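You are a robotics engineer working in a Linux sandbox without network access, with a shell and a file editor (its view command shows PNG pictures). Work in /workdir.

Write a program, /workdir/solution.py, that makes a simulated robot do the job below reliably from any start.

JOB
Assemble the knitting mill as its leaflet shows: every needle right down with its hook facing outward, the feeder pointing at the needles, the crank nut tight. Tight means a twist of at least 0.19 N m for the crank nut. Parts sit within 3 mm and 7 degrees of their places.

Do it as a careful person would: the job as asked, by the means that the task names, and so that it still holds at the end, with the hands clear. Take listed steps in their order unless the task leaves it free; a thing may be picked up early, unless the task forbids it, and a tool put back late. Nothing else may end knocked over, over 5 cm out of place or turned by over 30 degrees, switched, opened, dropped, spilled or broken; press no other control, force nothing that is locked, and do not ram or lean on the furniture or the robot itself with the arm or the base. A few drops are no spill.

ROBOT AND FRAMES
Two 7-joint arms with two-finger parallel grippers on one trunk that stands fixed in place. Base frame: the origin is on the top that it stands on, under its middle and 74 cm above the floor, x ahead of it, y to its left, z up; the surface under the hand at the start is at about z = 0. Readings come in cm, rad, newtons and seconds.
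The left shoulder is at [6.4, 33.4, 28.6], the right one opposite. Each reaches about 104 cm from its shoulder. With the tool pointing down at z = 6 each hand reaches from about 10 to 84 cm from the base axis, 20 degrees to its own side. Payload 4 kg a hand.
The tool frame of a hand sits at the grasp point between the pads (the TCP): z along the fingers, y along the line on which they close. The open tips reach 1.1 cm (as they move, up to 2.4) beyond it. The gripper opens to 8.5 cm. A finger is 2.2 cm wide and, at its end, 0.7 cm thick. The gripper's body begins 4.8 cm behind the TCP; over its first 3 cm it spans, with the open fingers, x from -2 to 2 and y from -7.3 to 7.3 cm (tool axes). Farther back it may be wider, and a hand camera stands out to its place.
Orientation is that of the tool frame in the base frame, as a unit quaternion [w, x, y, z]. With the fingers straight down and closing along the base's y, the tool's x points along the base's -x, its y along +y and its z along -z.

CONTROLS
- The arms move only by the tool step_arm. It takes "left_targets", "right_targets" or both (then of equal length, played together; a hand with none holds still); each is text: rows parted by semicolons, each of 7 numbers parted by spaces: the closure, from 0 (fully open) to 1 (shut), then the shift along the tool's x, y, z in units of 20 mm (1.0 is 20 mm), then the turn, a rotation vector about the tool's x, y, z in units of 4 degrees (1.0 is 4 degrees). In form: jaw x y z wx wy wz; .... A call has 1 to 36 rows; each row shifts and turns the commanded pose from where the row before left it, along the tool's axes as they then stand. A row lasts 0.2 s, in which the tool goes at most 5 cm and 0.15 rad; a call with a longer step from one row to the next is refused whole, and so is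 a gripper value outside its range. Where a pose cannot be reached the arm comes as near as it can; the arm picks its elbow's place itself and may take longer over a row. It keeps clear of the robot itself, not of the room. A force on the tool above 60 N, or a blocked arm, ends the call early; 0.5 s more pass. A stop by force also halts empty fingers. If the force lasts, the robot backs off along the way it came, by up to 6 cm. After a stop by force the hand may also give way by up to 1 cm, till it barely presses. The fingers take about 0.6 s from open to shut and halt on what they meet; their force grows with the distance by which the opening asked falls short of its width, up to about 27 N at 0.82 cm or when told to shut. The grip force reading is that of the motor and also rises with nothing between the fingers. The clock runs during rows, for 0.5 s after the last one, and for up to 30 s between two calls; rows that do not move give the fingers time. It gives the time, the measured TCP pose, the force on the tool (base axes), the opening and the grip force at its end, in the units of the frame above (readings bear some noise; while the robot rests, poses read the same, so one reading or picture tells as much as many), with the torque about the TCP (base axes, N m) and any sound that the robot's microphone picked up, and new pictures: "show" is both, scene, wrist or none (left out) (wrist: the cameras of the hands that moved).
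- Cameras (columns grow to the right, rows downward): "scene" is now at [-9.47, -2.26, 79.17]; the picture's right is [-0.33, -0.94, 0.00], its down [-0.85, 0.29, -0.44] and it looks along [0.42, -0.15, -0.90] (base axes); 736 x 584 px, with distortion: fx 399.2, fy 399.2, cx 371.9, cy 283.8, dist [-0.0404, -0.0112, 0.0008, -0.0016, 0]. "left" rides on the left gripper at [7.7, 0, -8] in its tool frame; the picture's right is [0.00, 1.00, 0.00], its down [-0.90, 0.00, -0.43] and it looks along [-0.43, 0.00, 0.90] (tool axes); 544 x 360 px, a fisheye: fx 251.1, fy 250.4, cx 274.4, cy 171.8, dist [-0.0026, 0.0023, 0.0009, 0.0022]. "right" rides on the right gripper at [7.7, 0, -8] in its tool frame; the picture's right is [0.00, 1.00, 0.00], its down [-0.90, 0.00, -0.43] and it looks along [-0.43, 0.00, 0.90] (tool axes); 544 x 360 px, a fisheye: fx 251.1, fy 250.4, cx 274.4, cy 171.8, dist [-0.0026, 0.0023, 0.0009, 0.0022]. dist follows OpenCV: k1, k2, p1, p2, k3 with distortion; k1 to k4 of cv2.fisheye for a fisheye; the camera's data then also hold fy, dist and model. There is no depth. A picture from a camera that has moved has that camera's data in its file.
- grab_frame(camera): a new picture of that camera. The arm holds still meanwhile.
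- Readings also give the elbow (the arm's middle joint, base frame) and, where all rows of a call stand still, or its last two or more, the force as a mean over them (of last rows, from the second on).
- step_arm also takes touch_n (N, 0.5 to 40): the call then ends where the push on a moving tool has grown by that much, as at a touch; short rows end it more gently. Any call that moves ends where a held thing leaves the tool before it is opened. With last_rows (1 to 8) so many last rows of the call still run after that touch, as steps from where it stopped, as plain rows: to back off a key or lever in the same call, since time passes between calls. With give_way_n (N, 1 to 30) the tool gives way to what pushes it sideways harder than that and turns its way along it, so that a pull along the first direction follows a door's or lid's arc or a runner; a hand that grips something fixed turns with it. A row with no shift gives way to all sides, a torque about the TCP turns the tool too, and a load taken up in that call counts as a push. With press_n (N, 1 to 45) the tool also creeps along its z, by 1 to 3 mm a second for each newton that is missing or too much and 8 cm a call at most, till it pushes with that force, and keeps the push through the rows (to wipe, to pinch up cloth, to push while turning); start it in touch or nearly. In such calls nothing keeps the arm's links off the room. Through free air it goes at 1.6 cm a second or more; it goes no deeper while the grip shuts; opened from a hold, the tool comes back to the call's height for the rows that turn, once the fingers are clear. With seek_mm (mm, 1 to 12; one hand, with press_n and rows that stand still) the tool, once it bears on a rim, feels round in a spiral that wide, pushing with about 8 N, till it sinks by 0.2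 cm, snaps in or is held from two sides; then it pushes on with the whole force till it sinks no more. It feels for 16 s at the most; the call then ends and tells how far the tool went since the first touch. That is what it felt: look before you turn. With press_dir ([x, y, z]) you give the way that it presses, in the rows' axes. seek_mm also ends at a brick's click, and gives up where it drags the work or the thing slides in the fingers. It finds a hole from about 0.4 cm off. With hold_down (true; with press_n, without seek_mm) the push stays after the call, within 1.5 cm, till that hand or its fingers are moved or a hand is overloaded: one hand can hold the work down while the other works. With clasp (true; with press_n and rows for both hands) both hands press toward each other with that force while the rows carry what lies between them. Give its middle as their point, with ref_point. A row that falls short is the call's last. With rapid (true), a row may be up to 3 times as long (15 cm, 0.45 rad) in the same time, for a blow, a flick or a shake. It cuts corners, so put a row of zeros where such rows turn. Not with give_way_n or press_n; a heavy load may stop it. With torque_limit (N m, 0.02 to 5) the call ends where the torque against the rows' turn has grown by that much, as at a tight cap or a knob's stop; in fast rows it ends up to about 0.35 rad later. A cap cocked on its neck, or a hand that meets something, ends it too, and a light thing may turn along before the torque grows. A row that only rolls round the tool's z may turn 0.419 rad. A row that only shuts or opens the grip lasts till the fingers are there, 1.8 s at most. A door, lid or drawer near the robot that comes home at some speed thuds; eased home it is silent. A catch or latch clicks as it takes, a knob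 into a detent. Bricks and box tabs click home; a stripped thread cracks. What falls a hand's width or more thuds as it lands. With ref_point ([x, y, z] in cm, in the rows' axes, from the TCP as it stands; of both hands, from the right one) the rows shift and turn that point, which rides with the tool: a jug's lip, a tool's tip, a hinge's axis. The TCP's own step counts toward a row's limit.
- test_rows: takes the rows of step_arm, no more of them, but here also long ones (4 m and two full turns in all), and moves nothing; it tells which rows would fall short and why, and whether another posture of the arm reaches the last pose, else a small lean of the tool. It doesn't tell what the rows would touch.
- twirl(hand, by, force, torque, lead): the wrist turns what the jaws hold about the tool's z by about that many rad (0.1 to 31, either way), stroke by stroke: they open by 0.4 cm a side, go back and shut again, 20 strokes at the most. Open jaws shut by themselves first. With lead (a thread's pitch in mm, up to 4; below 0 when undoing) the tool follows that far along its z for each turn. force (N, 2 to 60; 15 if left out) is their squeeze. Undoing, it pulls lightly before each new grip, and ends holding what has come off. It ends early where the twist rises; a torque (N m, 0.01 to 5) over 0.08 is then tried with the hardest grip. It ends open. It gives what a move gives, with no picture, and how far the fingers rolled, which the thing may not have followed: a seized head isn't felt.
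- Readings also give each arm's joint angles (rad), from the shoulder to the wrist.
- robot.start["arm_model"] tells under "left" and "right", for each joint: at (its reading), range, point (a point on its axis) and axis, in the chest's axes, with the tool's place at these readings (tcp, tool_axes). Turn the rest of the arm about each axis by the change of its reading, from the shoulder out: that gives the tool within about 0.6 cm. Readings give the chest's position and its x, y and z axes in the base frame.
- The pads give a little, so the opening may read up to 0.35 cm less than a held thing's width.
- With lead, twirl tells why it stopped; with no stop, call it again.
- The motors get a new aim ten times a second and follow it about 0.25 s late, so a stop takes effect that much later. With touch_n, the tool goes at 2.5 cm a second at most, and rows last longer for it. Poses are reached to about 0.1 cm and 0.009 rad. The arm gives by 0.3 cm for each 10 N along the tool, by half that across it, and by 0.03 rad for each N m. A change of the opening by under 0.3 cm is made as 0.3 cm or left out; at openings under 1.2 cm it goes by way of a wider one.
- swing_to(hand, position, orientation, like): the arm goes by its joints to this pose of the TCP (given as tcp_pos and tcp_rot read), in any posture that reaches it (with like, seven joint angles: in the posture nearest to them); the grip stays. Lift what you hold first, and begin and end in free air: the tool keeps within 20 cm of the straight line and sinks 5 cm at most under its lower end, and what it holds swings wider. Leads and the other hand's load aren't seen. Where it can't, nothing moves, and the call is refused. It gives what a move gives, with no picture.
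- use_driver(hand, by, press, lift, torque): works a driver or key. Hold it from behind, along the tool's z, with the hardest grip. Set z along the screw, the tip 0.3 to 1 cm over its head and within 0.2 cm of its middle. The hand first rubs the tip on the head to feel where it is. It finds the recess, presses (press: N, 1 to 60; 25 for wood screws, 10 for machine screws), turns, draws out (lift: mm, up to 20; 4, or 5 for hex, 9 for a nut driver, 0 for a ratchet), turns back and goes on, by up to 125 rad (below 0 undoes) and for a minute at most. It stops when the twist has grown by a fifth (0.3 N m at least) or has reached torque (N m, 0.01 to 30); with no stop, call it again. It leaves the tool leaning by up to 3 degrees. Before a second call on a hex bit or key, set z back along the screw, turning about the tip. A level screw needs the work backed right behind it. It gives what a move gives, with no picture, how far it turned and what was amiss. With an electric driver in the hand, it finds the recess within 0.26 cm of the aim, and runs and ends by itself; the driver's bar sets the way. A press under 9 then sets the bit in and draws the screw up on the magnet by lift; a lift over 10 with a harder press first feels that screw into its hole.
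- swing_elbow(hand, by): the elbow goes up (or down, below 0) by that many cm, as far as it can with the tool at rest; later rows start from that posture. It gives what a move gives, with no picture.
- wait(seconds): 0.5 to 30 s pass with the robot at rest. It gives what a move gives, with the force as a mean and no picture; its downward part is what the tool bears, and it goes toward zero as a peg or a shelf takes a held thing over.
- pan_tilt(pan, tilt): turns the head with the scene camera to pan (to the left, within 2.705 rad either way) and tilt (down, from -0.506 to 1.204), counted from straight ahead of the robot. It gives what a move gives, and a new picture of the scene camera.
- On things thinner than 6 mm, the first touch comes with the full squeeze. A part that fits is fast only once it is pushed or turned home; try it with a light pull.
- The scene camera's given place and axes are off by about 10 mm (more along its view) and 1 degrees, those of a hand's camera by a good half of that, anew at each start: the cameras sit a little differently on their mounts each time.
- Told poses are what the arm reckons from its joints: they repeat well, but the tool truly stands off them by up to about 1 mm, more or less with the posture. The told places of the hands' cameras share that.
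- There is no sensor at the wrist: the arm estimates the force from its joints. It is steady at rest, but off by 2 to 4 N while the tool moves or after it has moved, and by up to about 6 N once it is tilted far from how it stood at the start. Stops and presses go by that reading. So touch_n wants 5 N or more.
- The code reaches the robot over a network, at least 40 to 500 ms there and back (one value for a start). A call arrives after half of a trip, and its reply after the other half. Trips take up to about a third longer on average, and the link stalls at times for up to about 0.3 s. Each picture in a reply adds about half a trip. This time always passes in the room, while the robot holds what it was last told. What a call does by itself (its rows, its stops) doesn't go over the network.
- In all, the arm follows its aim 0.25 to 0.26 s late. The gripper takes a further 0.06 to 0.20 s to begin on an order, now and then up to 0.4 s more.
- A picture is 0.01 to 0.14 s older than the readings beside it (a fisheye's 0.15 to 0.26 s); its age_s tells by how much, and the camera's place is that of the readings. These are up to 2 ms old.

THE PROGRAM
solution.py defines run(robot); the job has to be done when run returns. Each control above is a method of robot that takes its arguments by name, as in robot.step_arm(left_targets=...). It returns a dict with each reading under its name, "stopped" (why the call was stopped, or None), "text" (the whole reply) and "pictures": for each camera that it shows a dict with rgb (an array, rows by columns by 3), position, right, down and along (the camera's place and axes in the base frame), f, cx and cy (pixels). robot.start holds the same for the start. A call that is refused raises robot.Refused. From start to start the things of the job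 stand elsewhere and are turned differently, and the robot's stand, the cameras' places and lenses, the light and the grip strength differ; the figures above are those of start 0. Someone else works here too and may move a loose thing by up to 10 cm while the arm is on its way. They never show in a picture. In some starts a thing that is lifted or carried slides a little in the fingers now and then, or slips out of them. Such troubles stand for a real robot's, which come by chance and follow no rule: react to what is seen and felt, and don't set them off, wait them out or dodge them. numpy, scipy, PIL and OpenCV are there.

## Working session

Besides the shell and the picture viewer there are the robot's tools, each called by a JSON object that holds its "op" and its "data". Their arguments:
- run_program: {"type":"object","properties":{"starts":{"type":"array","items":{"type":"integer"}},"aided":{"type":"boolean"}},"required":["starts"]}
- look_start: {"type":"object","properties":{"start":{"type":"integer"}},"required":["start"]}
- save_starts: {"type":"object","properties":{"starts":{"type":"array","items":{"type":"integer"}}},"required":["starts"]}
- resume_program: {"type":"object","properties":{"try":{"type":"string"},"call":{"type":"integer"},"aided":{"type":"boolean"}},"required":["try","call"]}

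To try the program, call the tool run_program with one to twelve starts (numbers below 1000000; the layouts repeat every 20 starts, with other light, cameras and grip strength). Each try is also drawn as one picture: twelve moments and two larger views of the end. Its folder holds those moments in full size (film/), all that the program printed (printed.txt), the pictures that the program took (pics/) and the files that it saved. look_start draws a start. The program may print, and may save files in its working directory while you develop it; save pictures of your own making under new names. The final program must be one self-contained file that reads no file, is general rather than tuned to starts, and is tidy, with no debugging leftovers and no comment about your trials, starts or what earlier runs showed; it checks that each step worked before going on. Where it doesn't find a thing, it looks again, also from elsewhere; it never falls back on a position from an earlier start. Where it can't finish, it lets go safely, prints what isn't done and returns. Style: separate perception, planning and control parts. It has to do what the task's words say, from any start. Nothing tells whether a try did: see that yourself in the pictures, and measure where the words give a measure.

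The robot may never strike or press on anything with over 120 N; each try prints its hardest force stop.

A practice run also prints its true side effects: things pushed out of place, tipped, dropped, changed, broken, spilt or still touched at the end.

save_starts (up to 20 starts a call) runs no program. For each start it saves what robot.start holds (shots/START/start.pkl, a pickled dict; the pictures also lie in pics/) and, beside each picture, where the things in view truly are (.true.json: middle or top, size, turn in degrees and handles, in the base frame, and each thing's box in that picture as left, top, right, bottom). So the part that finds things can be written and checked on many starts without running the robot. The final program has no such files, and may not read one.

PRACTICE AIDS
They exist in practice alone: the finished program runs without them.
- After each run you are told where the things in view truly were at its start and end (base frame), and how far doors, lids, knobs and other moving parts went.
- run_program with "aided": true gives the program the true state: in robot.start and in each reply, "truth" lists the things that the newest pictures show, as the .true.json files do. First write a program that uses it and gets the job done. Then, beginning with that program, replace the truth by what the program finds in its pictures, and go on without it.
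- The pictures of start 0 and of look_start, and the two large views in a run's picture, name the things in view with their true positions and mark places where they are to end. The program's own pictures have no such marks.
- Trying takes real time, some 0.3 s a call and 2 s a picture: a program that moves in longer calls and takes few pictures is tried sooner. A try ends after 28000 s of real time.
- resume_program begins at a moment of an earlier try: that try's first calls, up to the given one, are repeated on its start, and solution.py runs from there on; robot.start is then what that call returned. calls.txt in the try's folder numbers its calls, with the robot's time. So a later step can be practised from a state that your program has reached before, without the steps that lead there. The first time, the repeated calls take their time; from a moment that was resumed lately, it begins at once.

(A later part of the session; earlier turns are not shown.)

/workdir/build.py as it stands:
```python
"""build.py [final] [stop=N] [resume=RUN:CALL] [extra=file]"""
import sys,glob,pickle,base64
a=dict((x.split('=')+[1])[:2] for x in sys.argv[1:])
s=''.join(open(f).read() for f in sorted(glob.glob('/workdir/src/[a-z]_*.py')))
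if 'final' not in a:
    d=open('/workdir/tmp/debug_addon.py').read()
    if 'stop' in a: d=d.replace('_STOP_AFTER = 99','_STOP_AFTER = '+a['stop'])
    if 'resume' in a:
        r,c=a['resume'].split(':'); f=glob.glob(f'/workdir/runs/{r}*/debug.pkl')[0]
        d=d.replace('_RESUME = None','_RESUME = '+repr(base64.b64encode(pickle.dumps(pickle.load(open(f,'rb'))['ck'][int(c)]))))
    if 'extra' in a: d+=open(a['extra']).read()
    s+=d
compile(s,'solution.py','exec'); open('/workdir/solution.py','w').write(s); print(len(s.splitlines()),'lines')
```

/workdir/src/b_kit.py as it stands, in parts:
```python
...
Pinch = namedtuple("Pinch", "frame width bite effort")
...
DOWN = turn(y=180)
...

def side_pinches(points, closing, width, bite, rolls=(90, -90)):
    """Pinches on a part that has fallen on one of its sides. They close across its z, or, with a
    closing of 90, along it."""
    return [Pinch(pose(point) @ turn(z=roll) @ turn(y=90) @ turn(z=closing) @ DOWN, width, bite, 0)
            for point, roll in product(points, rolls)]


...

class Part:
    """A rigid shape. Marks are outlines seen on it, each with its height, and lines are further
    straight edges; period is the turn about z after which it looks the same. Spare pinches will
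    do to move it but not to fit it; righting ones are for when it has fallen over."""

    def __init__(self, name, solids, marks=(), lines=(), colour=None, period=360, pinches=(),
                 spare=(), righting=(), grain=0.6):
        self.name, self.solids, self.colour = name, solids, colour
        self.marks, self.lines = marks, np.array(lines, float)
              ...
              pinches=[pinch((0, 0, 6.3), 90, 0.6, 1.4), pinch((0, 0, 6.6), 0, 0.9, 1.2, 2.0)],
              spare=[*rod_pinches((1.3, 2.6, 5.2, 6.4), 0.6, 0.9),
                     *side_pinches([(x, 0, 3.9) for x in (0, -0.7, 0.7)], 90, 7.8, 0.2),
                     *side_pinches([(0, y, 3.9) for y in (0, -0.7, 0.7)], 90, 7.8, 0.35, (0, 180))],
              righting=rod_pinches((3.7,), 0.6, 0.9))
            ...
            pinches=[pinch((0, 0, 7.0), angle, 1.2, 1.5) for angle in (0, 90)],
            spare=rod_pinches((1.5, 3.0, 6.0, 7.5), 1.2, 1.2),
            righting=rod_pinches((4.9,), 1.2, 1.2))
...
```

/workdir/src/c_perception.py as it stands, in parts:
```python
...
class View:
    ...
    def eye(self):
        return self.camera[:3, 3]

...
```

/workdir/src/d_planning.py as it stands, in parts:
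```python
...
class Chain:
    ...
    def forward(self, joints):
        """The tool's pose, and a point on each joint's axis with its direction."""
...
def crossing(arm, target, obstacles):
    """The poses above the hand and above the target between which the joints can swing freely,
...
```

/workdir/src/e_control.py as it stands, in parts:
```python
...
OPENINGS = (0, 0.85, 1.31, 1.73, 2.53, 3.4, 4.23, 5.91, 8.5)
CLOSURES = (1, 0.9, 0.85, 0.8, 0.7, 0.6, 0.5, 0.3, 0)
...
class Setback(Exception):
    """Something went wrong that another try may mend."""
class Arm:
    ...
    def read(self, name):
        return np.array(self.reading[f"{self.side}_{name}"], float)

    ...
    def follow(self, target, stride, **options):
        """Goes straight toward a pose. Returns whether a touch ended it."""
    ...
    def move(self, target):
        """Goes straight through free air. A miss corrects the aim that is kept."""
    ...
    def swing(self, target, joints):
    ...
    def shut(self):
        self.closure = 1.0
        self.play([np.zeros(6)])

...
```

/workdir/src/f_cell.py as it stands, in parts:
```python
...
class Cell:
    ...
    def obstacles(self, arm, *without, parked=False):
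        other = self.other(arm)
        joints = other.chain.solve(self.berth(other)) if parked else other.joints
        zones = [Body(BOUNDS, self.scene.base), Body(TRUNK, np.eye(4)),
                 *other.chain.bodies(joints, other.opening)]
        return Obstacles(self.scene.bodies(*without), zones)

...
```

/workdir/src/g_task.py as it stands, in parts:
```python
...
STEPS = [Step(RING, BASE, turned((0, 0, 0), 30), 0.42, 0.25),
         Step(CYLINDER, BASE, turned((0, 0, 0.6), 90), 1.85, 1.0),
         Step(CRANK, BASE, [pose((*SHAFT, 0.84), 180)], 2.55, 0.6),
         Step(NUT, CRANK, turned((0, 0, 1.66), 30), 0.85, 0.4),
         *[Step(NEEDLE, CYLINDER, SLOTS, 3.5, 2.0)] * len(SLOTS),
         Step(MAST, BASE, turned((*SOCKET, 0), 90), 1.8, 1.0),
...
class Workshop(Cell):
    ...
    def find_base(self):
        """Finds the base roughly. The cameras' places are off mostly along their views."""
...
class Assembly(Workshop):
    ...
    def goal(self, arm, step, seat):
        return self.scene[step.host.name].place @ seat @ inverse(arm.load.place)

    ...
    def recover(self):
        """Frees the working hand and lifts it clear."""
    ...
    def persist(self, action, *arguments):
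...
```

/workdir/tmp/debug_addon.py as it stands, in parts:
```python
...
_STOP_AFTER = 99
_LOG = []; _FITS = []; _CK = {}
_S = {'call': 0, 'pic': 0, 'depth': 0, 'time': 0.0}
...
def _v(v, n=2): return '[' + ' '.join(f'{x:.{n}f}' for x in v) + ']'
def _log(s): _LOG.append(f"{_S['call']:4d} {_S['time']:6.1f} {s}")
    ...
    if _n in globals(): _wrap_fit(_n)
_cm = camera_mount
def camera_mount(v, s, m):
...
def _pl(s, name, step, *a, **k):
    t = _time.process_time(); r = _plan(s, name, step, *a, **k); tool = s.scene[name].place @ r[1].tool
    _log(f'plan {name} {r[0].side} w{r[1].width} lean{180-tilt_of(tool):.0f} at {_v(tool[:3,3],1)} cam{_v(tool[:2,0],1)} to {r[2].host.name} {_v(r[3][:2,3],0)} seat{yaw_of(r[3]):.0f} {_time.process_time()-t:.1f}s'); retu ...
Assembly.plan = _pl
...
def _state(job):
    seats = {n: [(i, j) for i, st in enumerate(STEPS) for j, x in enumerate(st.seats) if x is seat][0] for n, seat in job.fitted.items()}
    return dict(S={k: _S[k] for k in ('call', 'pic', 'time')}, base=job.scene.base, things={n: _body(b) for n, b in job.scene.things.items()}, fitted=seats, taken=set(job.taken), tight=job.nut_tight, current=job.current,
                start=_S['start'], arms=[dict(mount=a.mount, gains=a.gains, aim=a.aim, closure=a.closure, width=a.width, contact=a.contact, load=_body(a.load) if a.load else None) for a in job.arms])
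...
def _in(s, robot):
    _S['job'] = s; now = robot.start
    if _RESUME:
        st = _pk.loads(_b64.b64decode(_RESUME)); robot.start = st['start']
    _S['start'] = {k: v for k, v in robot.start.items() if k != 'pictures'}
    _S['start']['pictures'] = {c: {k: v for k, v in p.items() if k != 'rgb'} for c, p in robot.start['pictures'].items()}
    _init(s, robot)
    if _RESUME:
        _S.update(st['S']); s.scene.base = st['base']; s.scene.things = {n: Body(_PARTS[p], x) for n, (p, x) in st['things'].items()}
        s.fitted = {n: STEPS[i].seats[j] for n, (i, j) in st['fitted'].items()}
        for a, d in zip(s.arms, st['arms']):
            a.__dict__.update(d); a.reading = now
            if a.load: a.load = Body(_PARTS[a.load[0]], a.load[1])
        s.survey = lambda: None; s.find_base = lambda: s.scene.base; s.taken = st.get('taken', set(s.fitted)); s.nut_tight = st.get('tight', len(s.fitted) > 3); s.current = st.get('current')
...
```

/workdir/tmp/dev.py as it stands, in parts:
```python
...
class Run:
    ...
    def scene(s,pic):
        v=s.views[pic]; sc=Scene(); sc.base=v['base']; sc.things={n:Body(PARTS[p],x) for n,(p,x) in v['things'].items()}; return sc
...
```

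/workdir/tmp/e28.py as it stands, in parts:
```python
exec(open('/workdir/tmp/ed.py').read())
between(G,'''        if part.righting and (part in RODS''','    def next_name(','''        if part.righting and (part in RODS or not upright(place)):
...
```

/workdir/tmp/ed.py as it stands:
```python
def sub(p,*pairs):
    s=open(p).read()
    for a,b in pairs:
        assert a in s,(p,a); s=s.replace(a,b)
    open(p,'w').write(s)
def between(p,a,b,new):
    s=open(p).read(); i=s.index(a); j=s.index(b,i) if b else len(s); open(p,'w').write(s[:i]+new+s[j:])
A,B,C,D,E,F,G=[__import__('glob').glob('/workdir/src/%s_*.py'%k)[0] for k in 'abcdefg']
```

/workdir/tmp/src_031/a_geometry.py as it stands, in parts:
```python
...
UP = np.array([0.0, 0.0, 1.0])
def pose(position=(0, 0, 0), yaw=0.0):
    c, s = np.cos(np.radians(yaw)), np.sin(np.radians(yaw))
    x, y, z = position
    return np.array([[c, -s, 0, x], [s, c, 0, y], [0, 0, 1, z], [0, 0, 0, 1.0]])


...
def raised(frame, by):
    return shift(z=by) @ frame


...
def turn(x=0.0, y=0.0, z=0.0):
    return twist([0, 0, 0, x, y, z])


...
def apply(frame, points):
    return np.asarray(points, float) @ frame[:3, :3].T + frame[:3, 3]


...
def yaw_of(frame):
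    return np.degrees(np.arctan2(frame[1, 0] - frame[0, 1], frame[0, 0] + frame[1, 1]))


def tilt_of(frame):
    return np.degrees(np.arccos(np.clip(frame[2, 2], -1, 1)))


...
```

```bash
cd /workdir && cat > tmp/e29.py <<'E'
exec(open('/workdir/tmp/ed.py').read())
between(B,'def side_pinches(','class Part:','''def side_pinches(points, closing, width, bite, effort=0.0, rolls=(90, -90)):
    """Pinches on a part that has fallen on one of its sides. They close across its z, or, with a
    closing of 90, along it."""
    frames = [pose(point, roll) @ turn(y=90) @ turn(z=closing) @ DOWN
              for point, roll in product(points, rolls)]
    return [Pinch(frame, width, bite, effort) for frame in frames]


def rod_pinches(levels, thickness, width, effort=0.0):
    """Pinches across a lying rod, with the fingertips just clear of what it lies on."""
    points = [(0, 0, z) for z in levels]
    return (side_pinches(points, 0, width, thickness / 2 - 0.1, effort)
            + side_pinches(points, 0, thickness, width / 2 - 0.1, effort, (0, 180)))


''')
sub(B,('''[*rod_pinches((1.3, 2.6, 5.2, 6.4), 0.6, 0.9),
                     *side_pinches([(x, 0, 3.9) for x in (0, -0.7, 0.7)], 90, 7.8, 0.2),
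                     *side_pinches([(0, y, 3.9) for y in (0, -0.7, 0.7)], 90, 7.8, 0.35, (0, 180))],''',
'''[*rod_pinches((2.6, 5.0), 0.6, 0.9, 0.5), *rod_pinches((1.2, 6.4), 0.6, 0.9, 2),
                     *side_pinches([(x, 0, 3.9) for x in (0, -0.7, 0.7)], 90, 7.8, 0.2, 6),
                     *side_pinches([(0, y, 3.9) for y in (-0.7, 0.7)], 90, 7.8, 0.35, 6, (0, 180))],'''),
('spare=rod_pinches((1.5, 3.0, 6.0, 7.5), 1.2, 1.2),','spare=rod_pinches((1.5, 3.0, 6.0, 7.5), 1.2, 1.2, 1),'))
open('/workdir/tmp/x_drop2.py','w').write('''
STEPS[:] = STEPS[:6] + STEPS[4:7] + STEPS[-2:-1]
_ins = Assembly.insert
_DROPPED = set()
def _i(s, arm, step, seat):
    if s.current in _DROPPED: return _ins(s, arm, step, seat)
    _DROPPED.add(s.current); rng = np.random.default_rng(int(_S['time'] * 10) + SEED)
    start, end, joints = crossing(arm, raised(s.goal(arm, step, seat), step.entry + 1.3), s.obstacles(arm))
    arm.move(start)
    q = arm.joints + rng.uniform(0.05, 0.8) * (joints - arm.joints); arm.swing(arm.chain.forward(q)[0], q)
    go = np.r_[(end[:2, 3] - start[:2, 3]) / max(np.linalg.norm(end[:2, 3] - start[:2, 3]), 1), 0]
    arm.load = None; arm.closure = np.interp(arm.width + 1.0, OPENINGS, CLOSURES)
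    v = rng.choice([.1, .5, 1, 2.1]); arm.follow(pose(go * 2 * v) @ arm.aim, v); arm.shut()
    raise Setback('injected drop')
Assembly.insert = _i
_bd = Assembly.build
def _b(s):
    s.scene.base = s.find_base()
    for step in STEPS[len(s.fitted):]:
        try: s.persist(s.mount, step)
        except Setback: _log('GAVE UP'); s.fitted[s.current] = STEPS[0].seats[0]; s.recover()
Assembly.build = _b
SEED = 0
''')
s=open('/workdir/tmp/debug_addon.py').read()
s=s.replace("_cm = camera_mount","""def _wrap2(name):
    f = globals()[name]
    def g(views, *a):
        _S['depth'] += 1; t = _time.process_time()
        try: r = f(views, *a)
        finally: _S['depth'] -= 1
        part = a[0] if name == 'find_strays' else a[1]; L = r if isinstance(r, list) else [] if r is None else [r]
        _log(f' {name} p{views[0].index} {part.name} ' + ' '.join(_v(apply(x, part.middle), 1) + 'up' + _v(x[2, :3], 1) + 'x' + _v(x[:2, 0], 1) for x in L[:3]) + f' {_time.process_time()-t:.0f}s')
        _FITS.append(dict(kind=name, pic=views[0].index, pics=[v.index for v in views], part=part.name, arg=a[2], result=r, place=L[0] if L else np.eye(4)))
        return r
    globals()[name] = g
_wrap2('find_strays'); _wrap2('confirm')
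_cm = camera_mount""")
s=s.replace("seat{yaw_of(r[3]):.0f}","seat{yaw_of(r[3]):.0f}/{tilt_of(r[3]):.0f}")
s=s.replace("""[(i, j) for i, st in enumerate(STEPS) for j, x in enumerate(st.seats) if x is seat][0]""","""[(i, j) for i, st in enumerate(_STEPS) for j, x in enumerate(st.seats) if x is seat][0]""").replace("STEPS[i].seats[j]","_STEPS[i].seats[j]").replace("_LOG = []; ","_STEPS = list(STEPS); _LOG = []; ")
open('/workdir/tmp/debug_addon.py','w').write(s)
E
python tmp/e29.py; python build.py resume=028_start184:151 extra=tmp/x_drop2.py; cat lg
```

```text
2247 lines
#!/bin/bash
# lg RUN [from to] [all]
f=$(ls -d /workdir/runs/$1*)/log.txt
awk -v a=${2:-0} -v b=${3:-99999} '$1 ~ /^[0-9]+$/ && $1>=a && $1<=b' $f | { if [ -z "$4" ]; then grep -v '   \. '; else grep -v '   \. pic'; fi; } | sed -E 's/^ *([0-9]+) +[0-9.]+ +/\1 /; s/ 0\.[0-9]s$//; s/-0\.00/0/g; s/ 0\.00/ 0/g; s/\[0\.00/[0/; s/([ [-])0\./\1./g; s/needle cylinder/cyl/; s/stopped by a touch: the push grew by as much as was asked/TOUCH/' | cut -c1-${W:-150}
```

{"op": "resume_program", "data": {"try": "runs/028_start184", "call": 151}}

```text
start 184: the program ran to its end; ended at 1241 s after 278 calls; force stops 0; side effects: none; picture: runs/032_start184/film.png
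truly, at the start (base frame, cm): cam ring middle [36.5, 25.1, 2.4], turned -90.0 degrees; needle cylinder middle [19.4, 29.5, 3.9], turned 89.0 degrees; mill needle middle [16.5, -19.9, 5.0], turned -90.0 degrees; mill needle middle [16.5, -24.9, 5.0], turned -90.0 degrees; mill needle middle [16.5, -29.9, 5.0], turned -90.0 degrees; mill needle middle [21.0, -19.9, 5.0], turned -90.0 degrees; mill needle middle [21.0, -24.9, 5.0], turned -90.0 degrees; mill needle middle [21.0, -29.9, 5.0], turned -90.0 degrees; mill needle middle [25.5, -19.9, 5.0], turned -90.0 degrees; mill needle middle [25.5, -24.9, 5.0], turned -90.0 degrees; mill needle middle [25.5, -29.9, 5.0], turned -90.0 degrees; mill needle middle [30.0, -19.9, 5.0], turned -90.0 degrees; mill needle middle [30.0, -24.9, 5.0], turned -90.0 degrees; mill needle middle [30.0, -29.9, 5.0], turned -90.0 degrees; feeder mast middle [41.0, 6.6, 6.0], turned -90.0 degrees; yarn feeder middle [41.0, -1.4, 1.7], turned -90.0 degrees
truly, at the end (base frame, cm): cam ring middle [27.0, 3.5, 5.6], turned -153.0 degrees; needle cylinder middle [26.9, 3.6, 7.7], turned 90.0 degrees; mill needle middle [22.1, 3.6, 10.9], turned -180.0 degrees; mill needle middle [26.9, -1.2, 10.9], turned -90.0 degrees; mill needle middle [24.5, -0.6, 10.9], turned -120.0 degrees; mill needle middle [21.0, -19.9, 5.0], turned -90.0 degrees; mill needle middle [22.6, -22.1, 7.0], turned -80.0 degrees; mill needle middle [27.3, -29.2, 3.4], turned -154.0 degrees; mill needle middle [25.5, -19.9, 5.0], turned -90.0 degrees; mill needle middle [25.5, -24.9, 5.0], turned -90.0 degrees; mill needle middle [25.5, -29.9, 5.0], turned -90.0 degrees; mill needle middle [30.0, -19.9, 5.0], turned -90.0 degrees; mill needle middle [30.0,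 -24.9, 5.0], turned -90.0 degrees; mill needle middle [30.0, -29.9, 5.0], turned -90.0 degrees; feeder mast middle [27.0, 12.8, 9.2], turned 90.0 degrees; yarn feeder middle [41.0, -1.4, 1.7], turned -90.0 degrees
Trying again: injected drop.
Trying again: neither hand can take the needle 4.
Trying again: neither hand can take the needle 4.
Trying again: injected drop.
Trying again: the left arm refused a move: it found no way there; nothing moved.
Trying again: neither hand can take the needle 3.
Trying again: injected drop.
Trying again: the left arm has no free way.
Trying again: injected drop.
Trying again: the feeder mast slipped out of the fingers.
Trying again: the left arm refused a move: it found no way there; nothing moved.
The knitting mill is assembled.
 429 1241.2 END wall 653s cpu 123s fitted 10 setbacks 13
```

```bash
cd /workdir; W=170 ./lg 032 | grep -v -E ' (track|held) ' | head -120
```

```text
151 == CHECKPOINT step 6 needle
151 plan needle 4 right w0.9 lean20 at [21.6 -29.9 9.2] cam[.9 .0] to cyl [2 -4] seat-60/0
154 fit p34 needle q0.82 n33 (20.92 -29.91 1.10 y-89.7 t0.0) d[0 0 0 -.01 0 0]
157 fit p35 needle q0.74 n42 (20.91 -29.92 1.11 y-89.8 t0.0) d[-.01 0 0 -.03 -.03 0]
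162 SETBACK injected drop
162 == CHECKPOINT recover
163 == CHECKPOINT step 6 needle
170 find_strays p36 needle [27.3 -29.2 3.5]up[-1.0 -.0 .0]x[-.0 .0] [23.8 -11.9 4.6]up[.0 -1.0 -.0]x[.0 -1.0] [27.2 -13.3 2.2]up[-.0 -1.0 .0]x[-.0 1.0] 6s
176 confirm p39 needle [27.3 -29.3 3.4]up[-.0 -1.0 .0]x[-.9 -.4] 1s
176 SETBACK neither hand can take the needle 4
176 == CHECKPOINT recover
177 == CHECKPOINT step 6 needle
183 find_strays p42 needle [27.3 -29.3 3.4]up[-.0 -1.0 -.0]x[-.9 -.4] [27.1 -12.7 1.6]up[-1.0 -.0 .0]x[-.0 -.0] [27.5 -29.5 7.0]up[-.0 .0 1.0]x[-.2 1.0] 6s
189 confirm p45 needle [27.3 -29.2 3.4]up[-.0 -1.0 .0]x[-.9 -.4] 1s
189 SETBACK neither hand can take the needle 4
189 == CHECKPOINT recover
190 == CHECKPOINT step 6 needle
196 find_strays p48 needle [27.3 -29.3 3.4]up[.0 -1.0 -.0]x[.9 .4] [27.5 -29.5 7.0]up[.0 .0 1.0]x[-.8 .6] [32.2 -22.8 1.4]up[.0 -1.0 .0]x[-1.0 -.0] 6s
202 confirm p51 needle [27.3 -29.2 3.4]up[.0 -1.0 -.0]x[-.9 -.5] 1s
202 SETBACK neither hand can take the needle 4
202 GAVE UP
202 == CHECKPOINT recover
203 == CHECKPOINT step 7 needle
203 plan needle 3 left w0.6 lean0 at [16.4 -19.9 8.4] cam[-.0 1.0] to cyl [-5 0] seat180/0
207 fit p54 needle q0.81 n27 (16.49 -19.94 1.11 y-89.7 t0.1) d[.02 0 0 0 .07 .01]
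210 fit p55 needle q0.75 n44 (16.51 -19.92 1.11 y-89.6 t0.0) d[.03 0 0 0 -.02 -.01]
215 SETBACK injected drop
215 == CHECKPOINT recover
216 == CHECKPOINT step 7 needle
223 find_strays p56 needle [27.3 -29.2 3.5]up[-1.0 -.0 -.0]x[.0 -.0] [19.3 -14.4 5.0]up[-.0 -.0 1.0]x[.7 .7] [26.1 -27.8 5.0]up[-1.0 .0 -.0]x[-.0 .0] 6s
224 SETBACK the left arm refused a move: it found no way there; nothing moved
224 == CHECKPOINT recover
224 == CHECKPOINT step 7 needle
230 find_strays p59 needle [27.3 -29.1 3.5]up[-1.0 -.0 -.0]x[-.0 .0] [19.3 -14.4 5.0]up[.0 -.0 1.0]x[.3 1.0] 6s
239 confirm p62 needle [27.2 -29.2 3.4]up[.0 -1.0 -.0]x[-.9 -.4] 1s
239 SETBACK neither hand can take the needle 3
239 == CHECKPOINT recover
240 == CHECKPOINT step 7 needle
250 find_strays p65 needle [27.3 -29.3 3.4]up[-.0 -1.0 .0]x[.9 .4] [25.7 -13.2 1.4]up[.0 -1.0 .0]x[.0 1.0] 6s
256 SETBACK the left arm has no free way
256 GAVE UP
256 == CHECKPOINT recover
256 == CHECKPOINT step 8 needle
256 plan needle 5 left w0.6 lean0 at [21.0 -24.9 8.4] cam[.0 -1.0] to cyl [4 -2] seat-30/0
259 fit p70 needle q0.81 n26 (20.91 -24.83 1.11 y-89.6 t0.0) d[0 .01 0 -.04 -.03 0]
262 fit p71 needle q0.80 n44 (20.94 -24.85 1.11 y-89.7 t0.0) d[.02 0 0 -.01 0 .02]
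267 SETBACK injected drop
267 == CHECKPOINT recover
269 == CHECKPOINT step 8 needle
276 find_strays p72 needle [27.3 -29.2 3.5]up[-1.0 -.0 .0]x[.0 .0] [22.6 -22.1 7.0]up[-.0 -.0 1.0]x[-.1 1.0] 5s
282 SETBACK the left arm has no free way
282 == CHECKPOINT recover
282 == CHECKPOINT step 8 needle
288 find_strays p77 needle [19.5 -14.5 5.0]up[-.0 .0 1.0]x[.2 1.0] 7s
294 confirm p80 needle [19.3 -14.4 5.0]up[.0 .0 1.0]x[-.6 -.8] 1s
294 plan needle 5 left w0.6 lean0 at [19.3 -14.4 8.5] cam[.6 .8] to cyl [-5 0] seat180/0
297 fit p83 needle q0.47 n32 (19.32 -14.26 1.10 y-128.3 t0.1) d[-.01 .15 -.01 -.06 .04 .14]
300 fit p84 needle q0.51 n55 (19.32 -14.18 1.10 y-128.2 t0.2) d[-.01 .08 -.01 .05 .11 .13]
319 fit p88 needle q0.90 n20 (22.13 3.53 6.80 y-178.7 t0.1) d[0 .02 -.20 -.05 -.05 .17]
319 == CHECKPOINT step 9 feeder mast
319 plan feeder mast left w1.2 lean0 at [40.9 6.6 9.0] cam[.0 -1.0] to base [0 9] seat0/0
322 fit p89 mast holder q0.88 n88 (40.94 6.60 1.10 y0.2 t0.0) d[.02 -.05 0 0 0 .08]
325 fit p90 mast holder q0.84 n128 (40.94 6.68 1.10 y0.6 t0.0) d[0 -.01 0 0 0 .37]
330 SETBACK injected drop
330 == CHECKPOINT recover
332 == CHECKPOINT step 9 feeder mast
339 find_strays p91 feeder mast [30.7 11.8 5.9]up[.0 -1.0 -.3]x[.0 -1.0] 8s
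345 confirm p94 feeder mast [29.7 11.8 6.3]up[.0 1.0 .3]x[.0 -1.0] 1s
345 plan feeder mast left w1.2 lean18 at [33.5 11.9 7.2] cam[-1.0 -.0] to board [12 34] seat-0/90 2.7s
348 fit p97 feeder mast q0.98 n99 (34.31 11.96 4.84 y-87.1 t72.4) d[-.02 .03 -.02 -.01 .07 .08]
351 fit p98 feeder mast q0.93 n154 (34.30 11.98 4.83 y-87.2 t72.4) d[-.01 .02 -.01 .10 .04 -.04]
354 SETBACK the feeder mast slipped out of the fingers
354 == CHECKPOINT recover
356 == CHECKPOINT step 9 feeder mast
363 find_strays p99 feeder mast  5s
370 find_strays p102 feeder mast [36.9 23.6 1.7]up[-.0 -1.0 -.0]x[-.8 .6] 5s
376 confirm p105 feeder mast [36.8 23.6 1.7]up[-.0 -1.0 -.0]x[-.8 .6] 1s
376 plan feeder mast left w1.2 lean0 at [36.8 23.6 3.7] cam[.6 .8] to board [12 34] seat180/90 2.2s
379 fit p108 feeder mast q0.74 n85 (39.50 27.63 1.73 y146.4 t90.0) d[-.02 -.01 0 .02 -.02 .22]
382 fit p109 feeder mast q0.78 n103 (39.52 27.63 1.72 y146.3 t90.0) d[.02 .01 -.01 -.04 -.02 -.13]
395 confirm p110 feeder mast [38.9 32.6 1.7]up[.0 -1.0 -.0]x[-1.0 -.0] 1s
395 plan feeder mast left w1.2 lean45 at [38.9 30.6 3.7] cam[-.0 .7] to board [-8 29] seat90/0 1.2s
398 fit p113 feeder mast q0.85 n71 (38.85 37.55 1.71 y-179.3 t90.0) d[0 .03 0 .01 0 .26]
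401 fit p114 feeder mast q0.83 n86 (38.86 37.62 1.72 y-179.1 t90.0) d[.01 .07 0 .03 0 .14]
404 SETBACK the left arm refused a move: it found no way there; nothing moved
404 == CHECKPOINT recover
411 == CHECKPOINT step 9 feeder mast
411 plan feeder mast left w1.2 lean0 at [38.9 26.6 9.1] cam[1.0 .0] to base [0 9] seat180/0
415 fit p115 feeder mast q0.79 n56 (38.86 26.59 1.11 y-179.7 t0.1) d[-.03 0 0 .03 -.08 .05]
418 fit p116 feeder mast q0.92 n86 (38.86 26.60 1.11 y-179.6 t0.0) d[0 .01 0 .02 .08 .13]
428 fit p118 feeder mast q0.98 n47 (26.96 12.79 4.22 y-179.6 t0.4) d[0 0 -.08 .05 -.42 .09]
429 END wall 653s cpu 123s
```

```bash
cd /workdir && wc -l src/*.py
```

```text
   232 src/a_geometry.py
   226 src/b_kit.py
   640 src/c_perception.py
   220 src/d_planning.py
   172 src/e_control.py
    99 src/f_cell.py
   500 src/g_task.py
  2089 total
```

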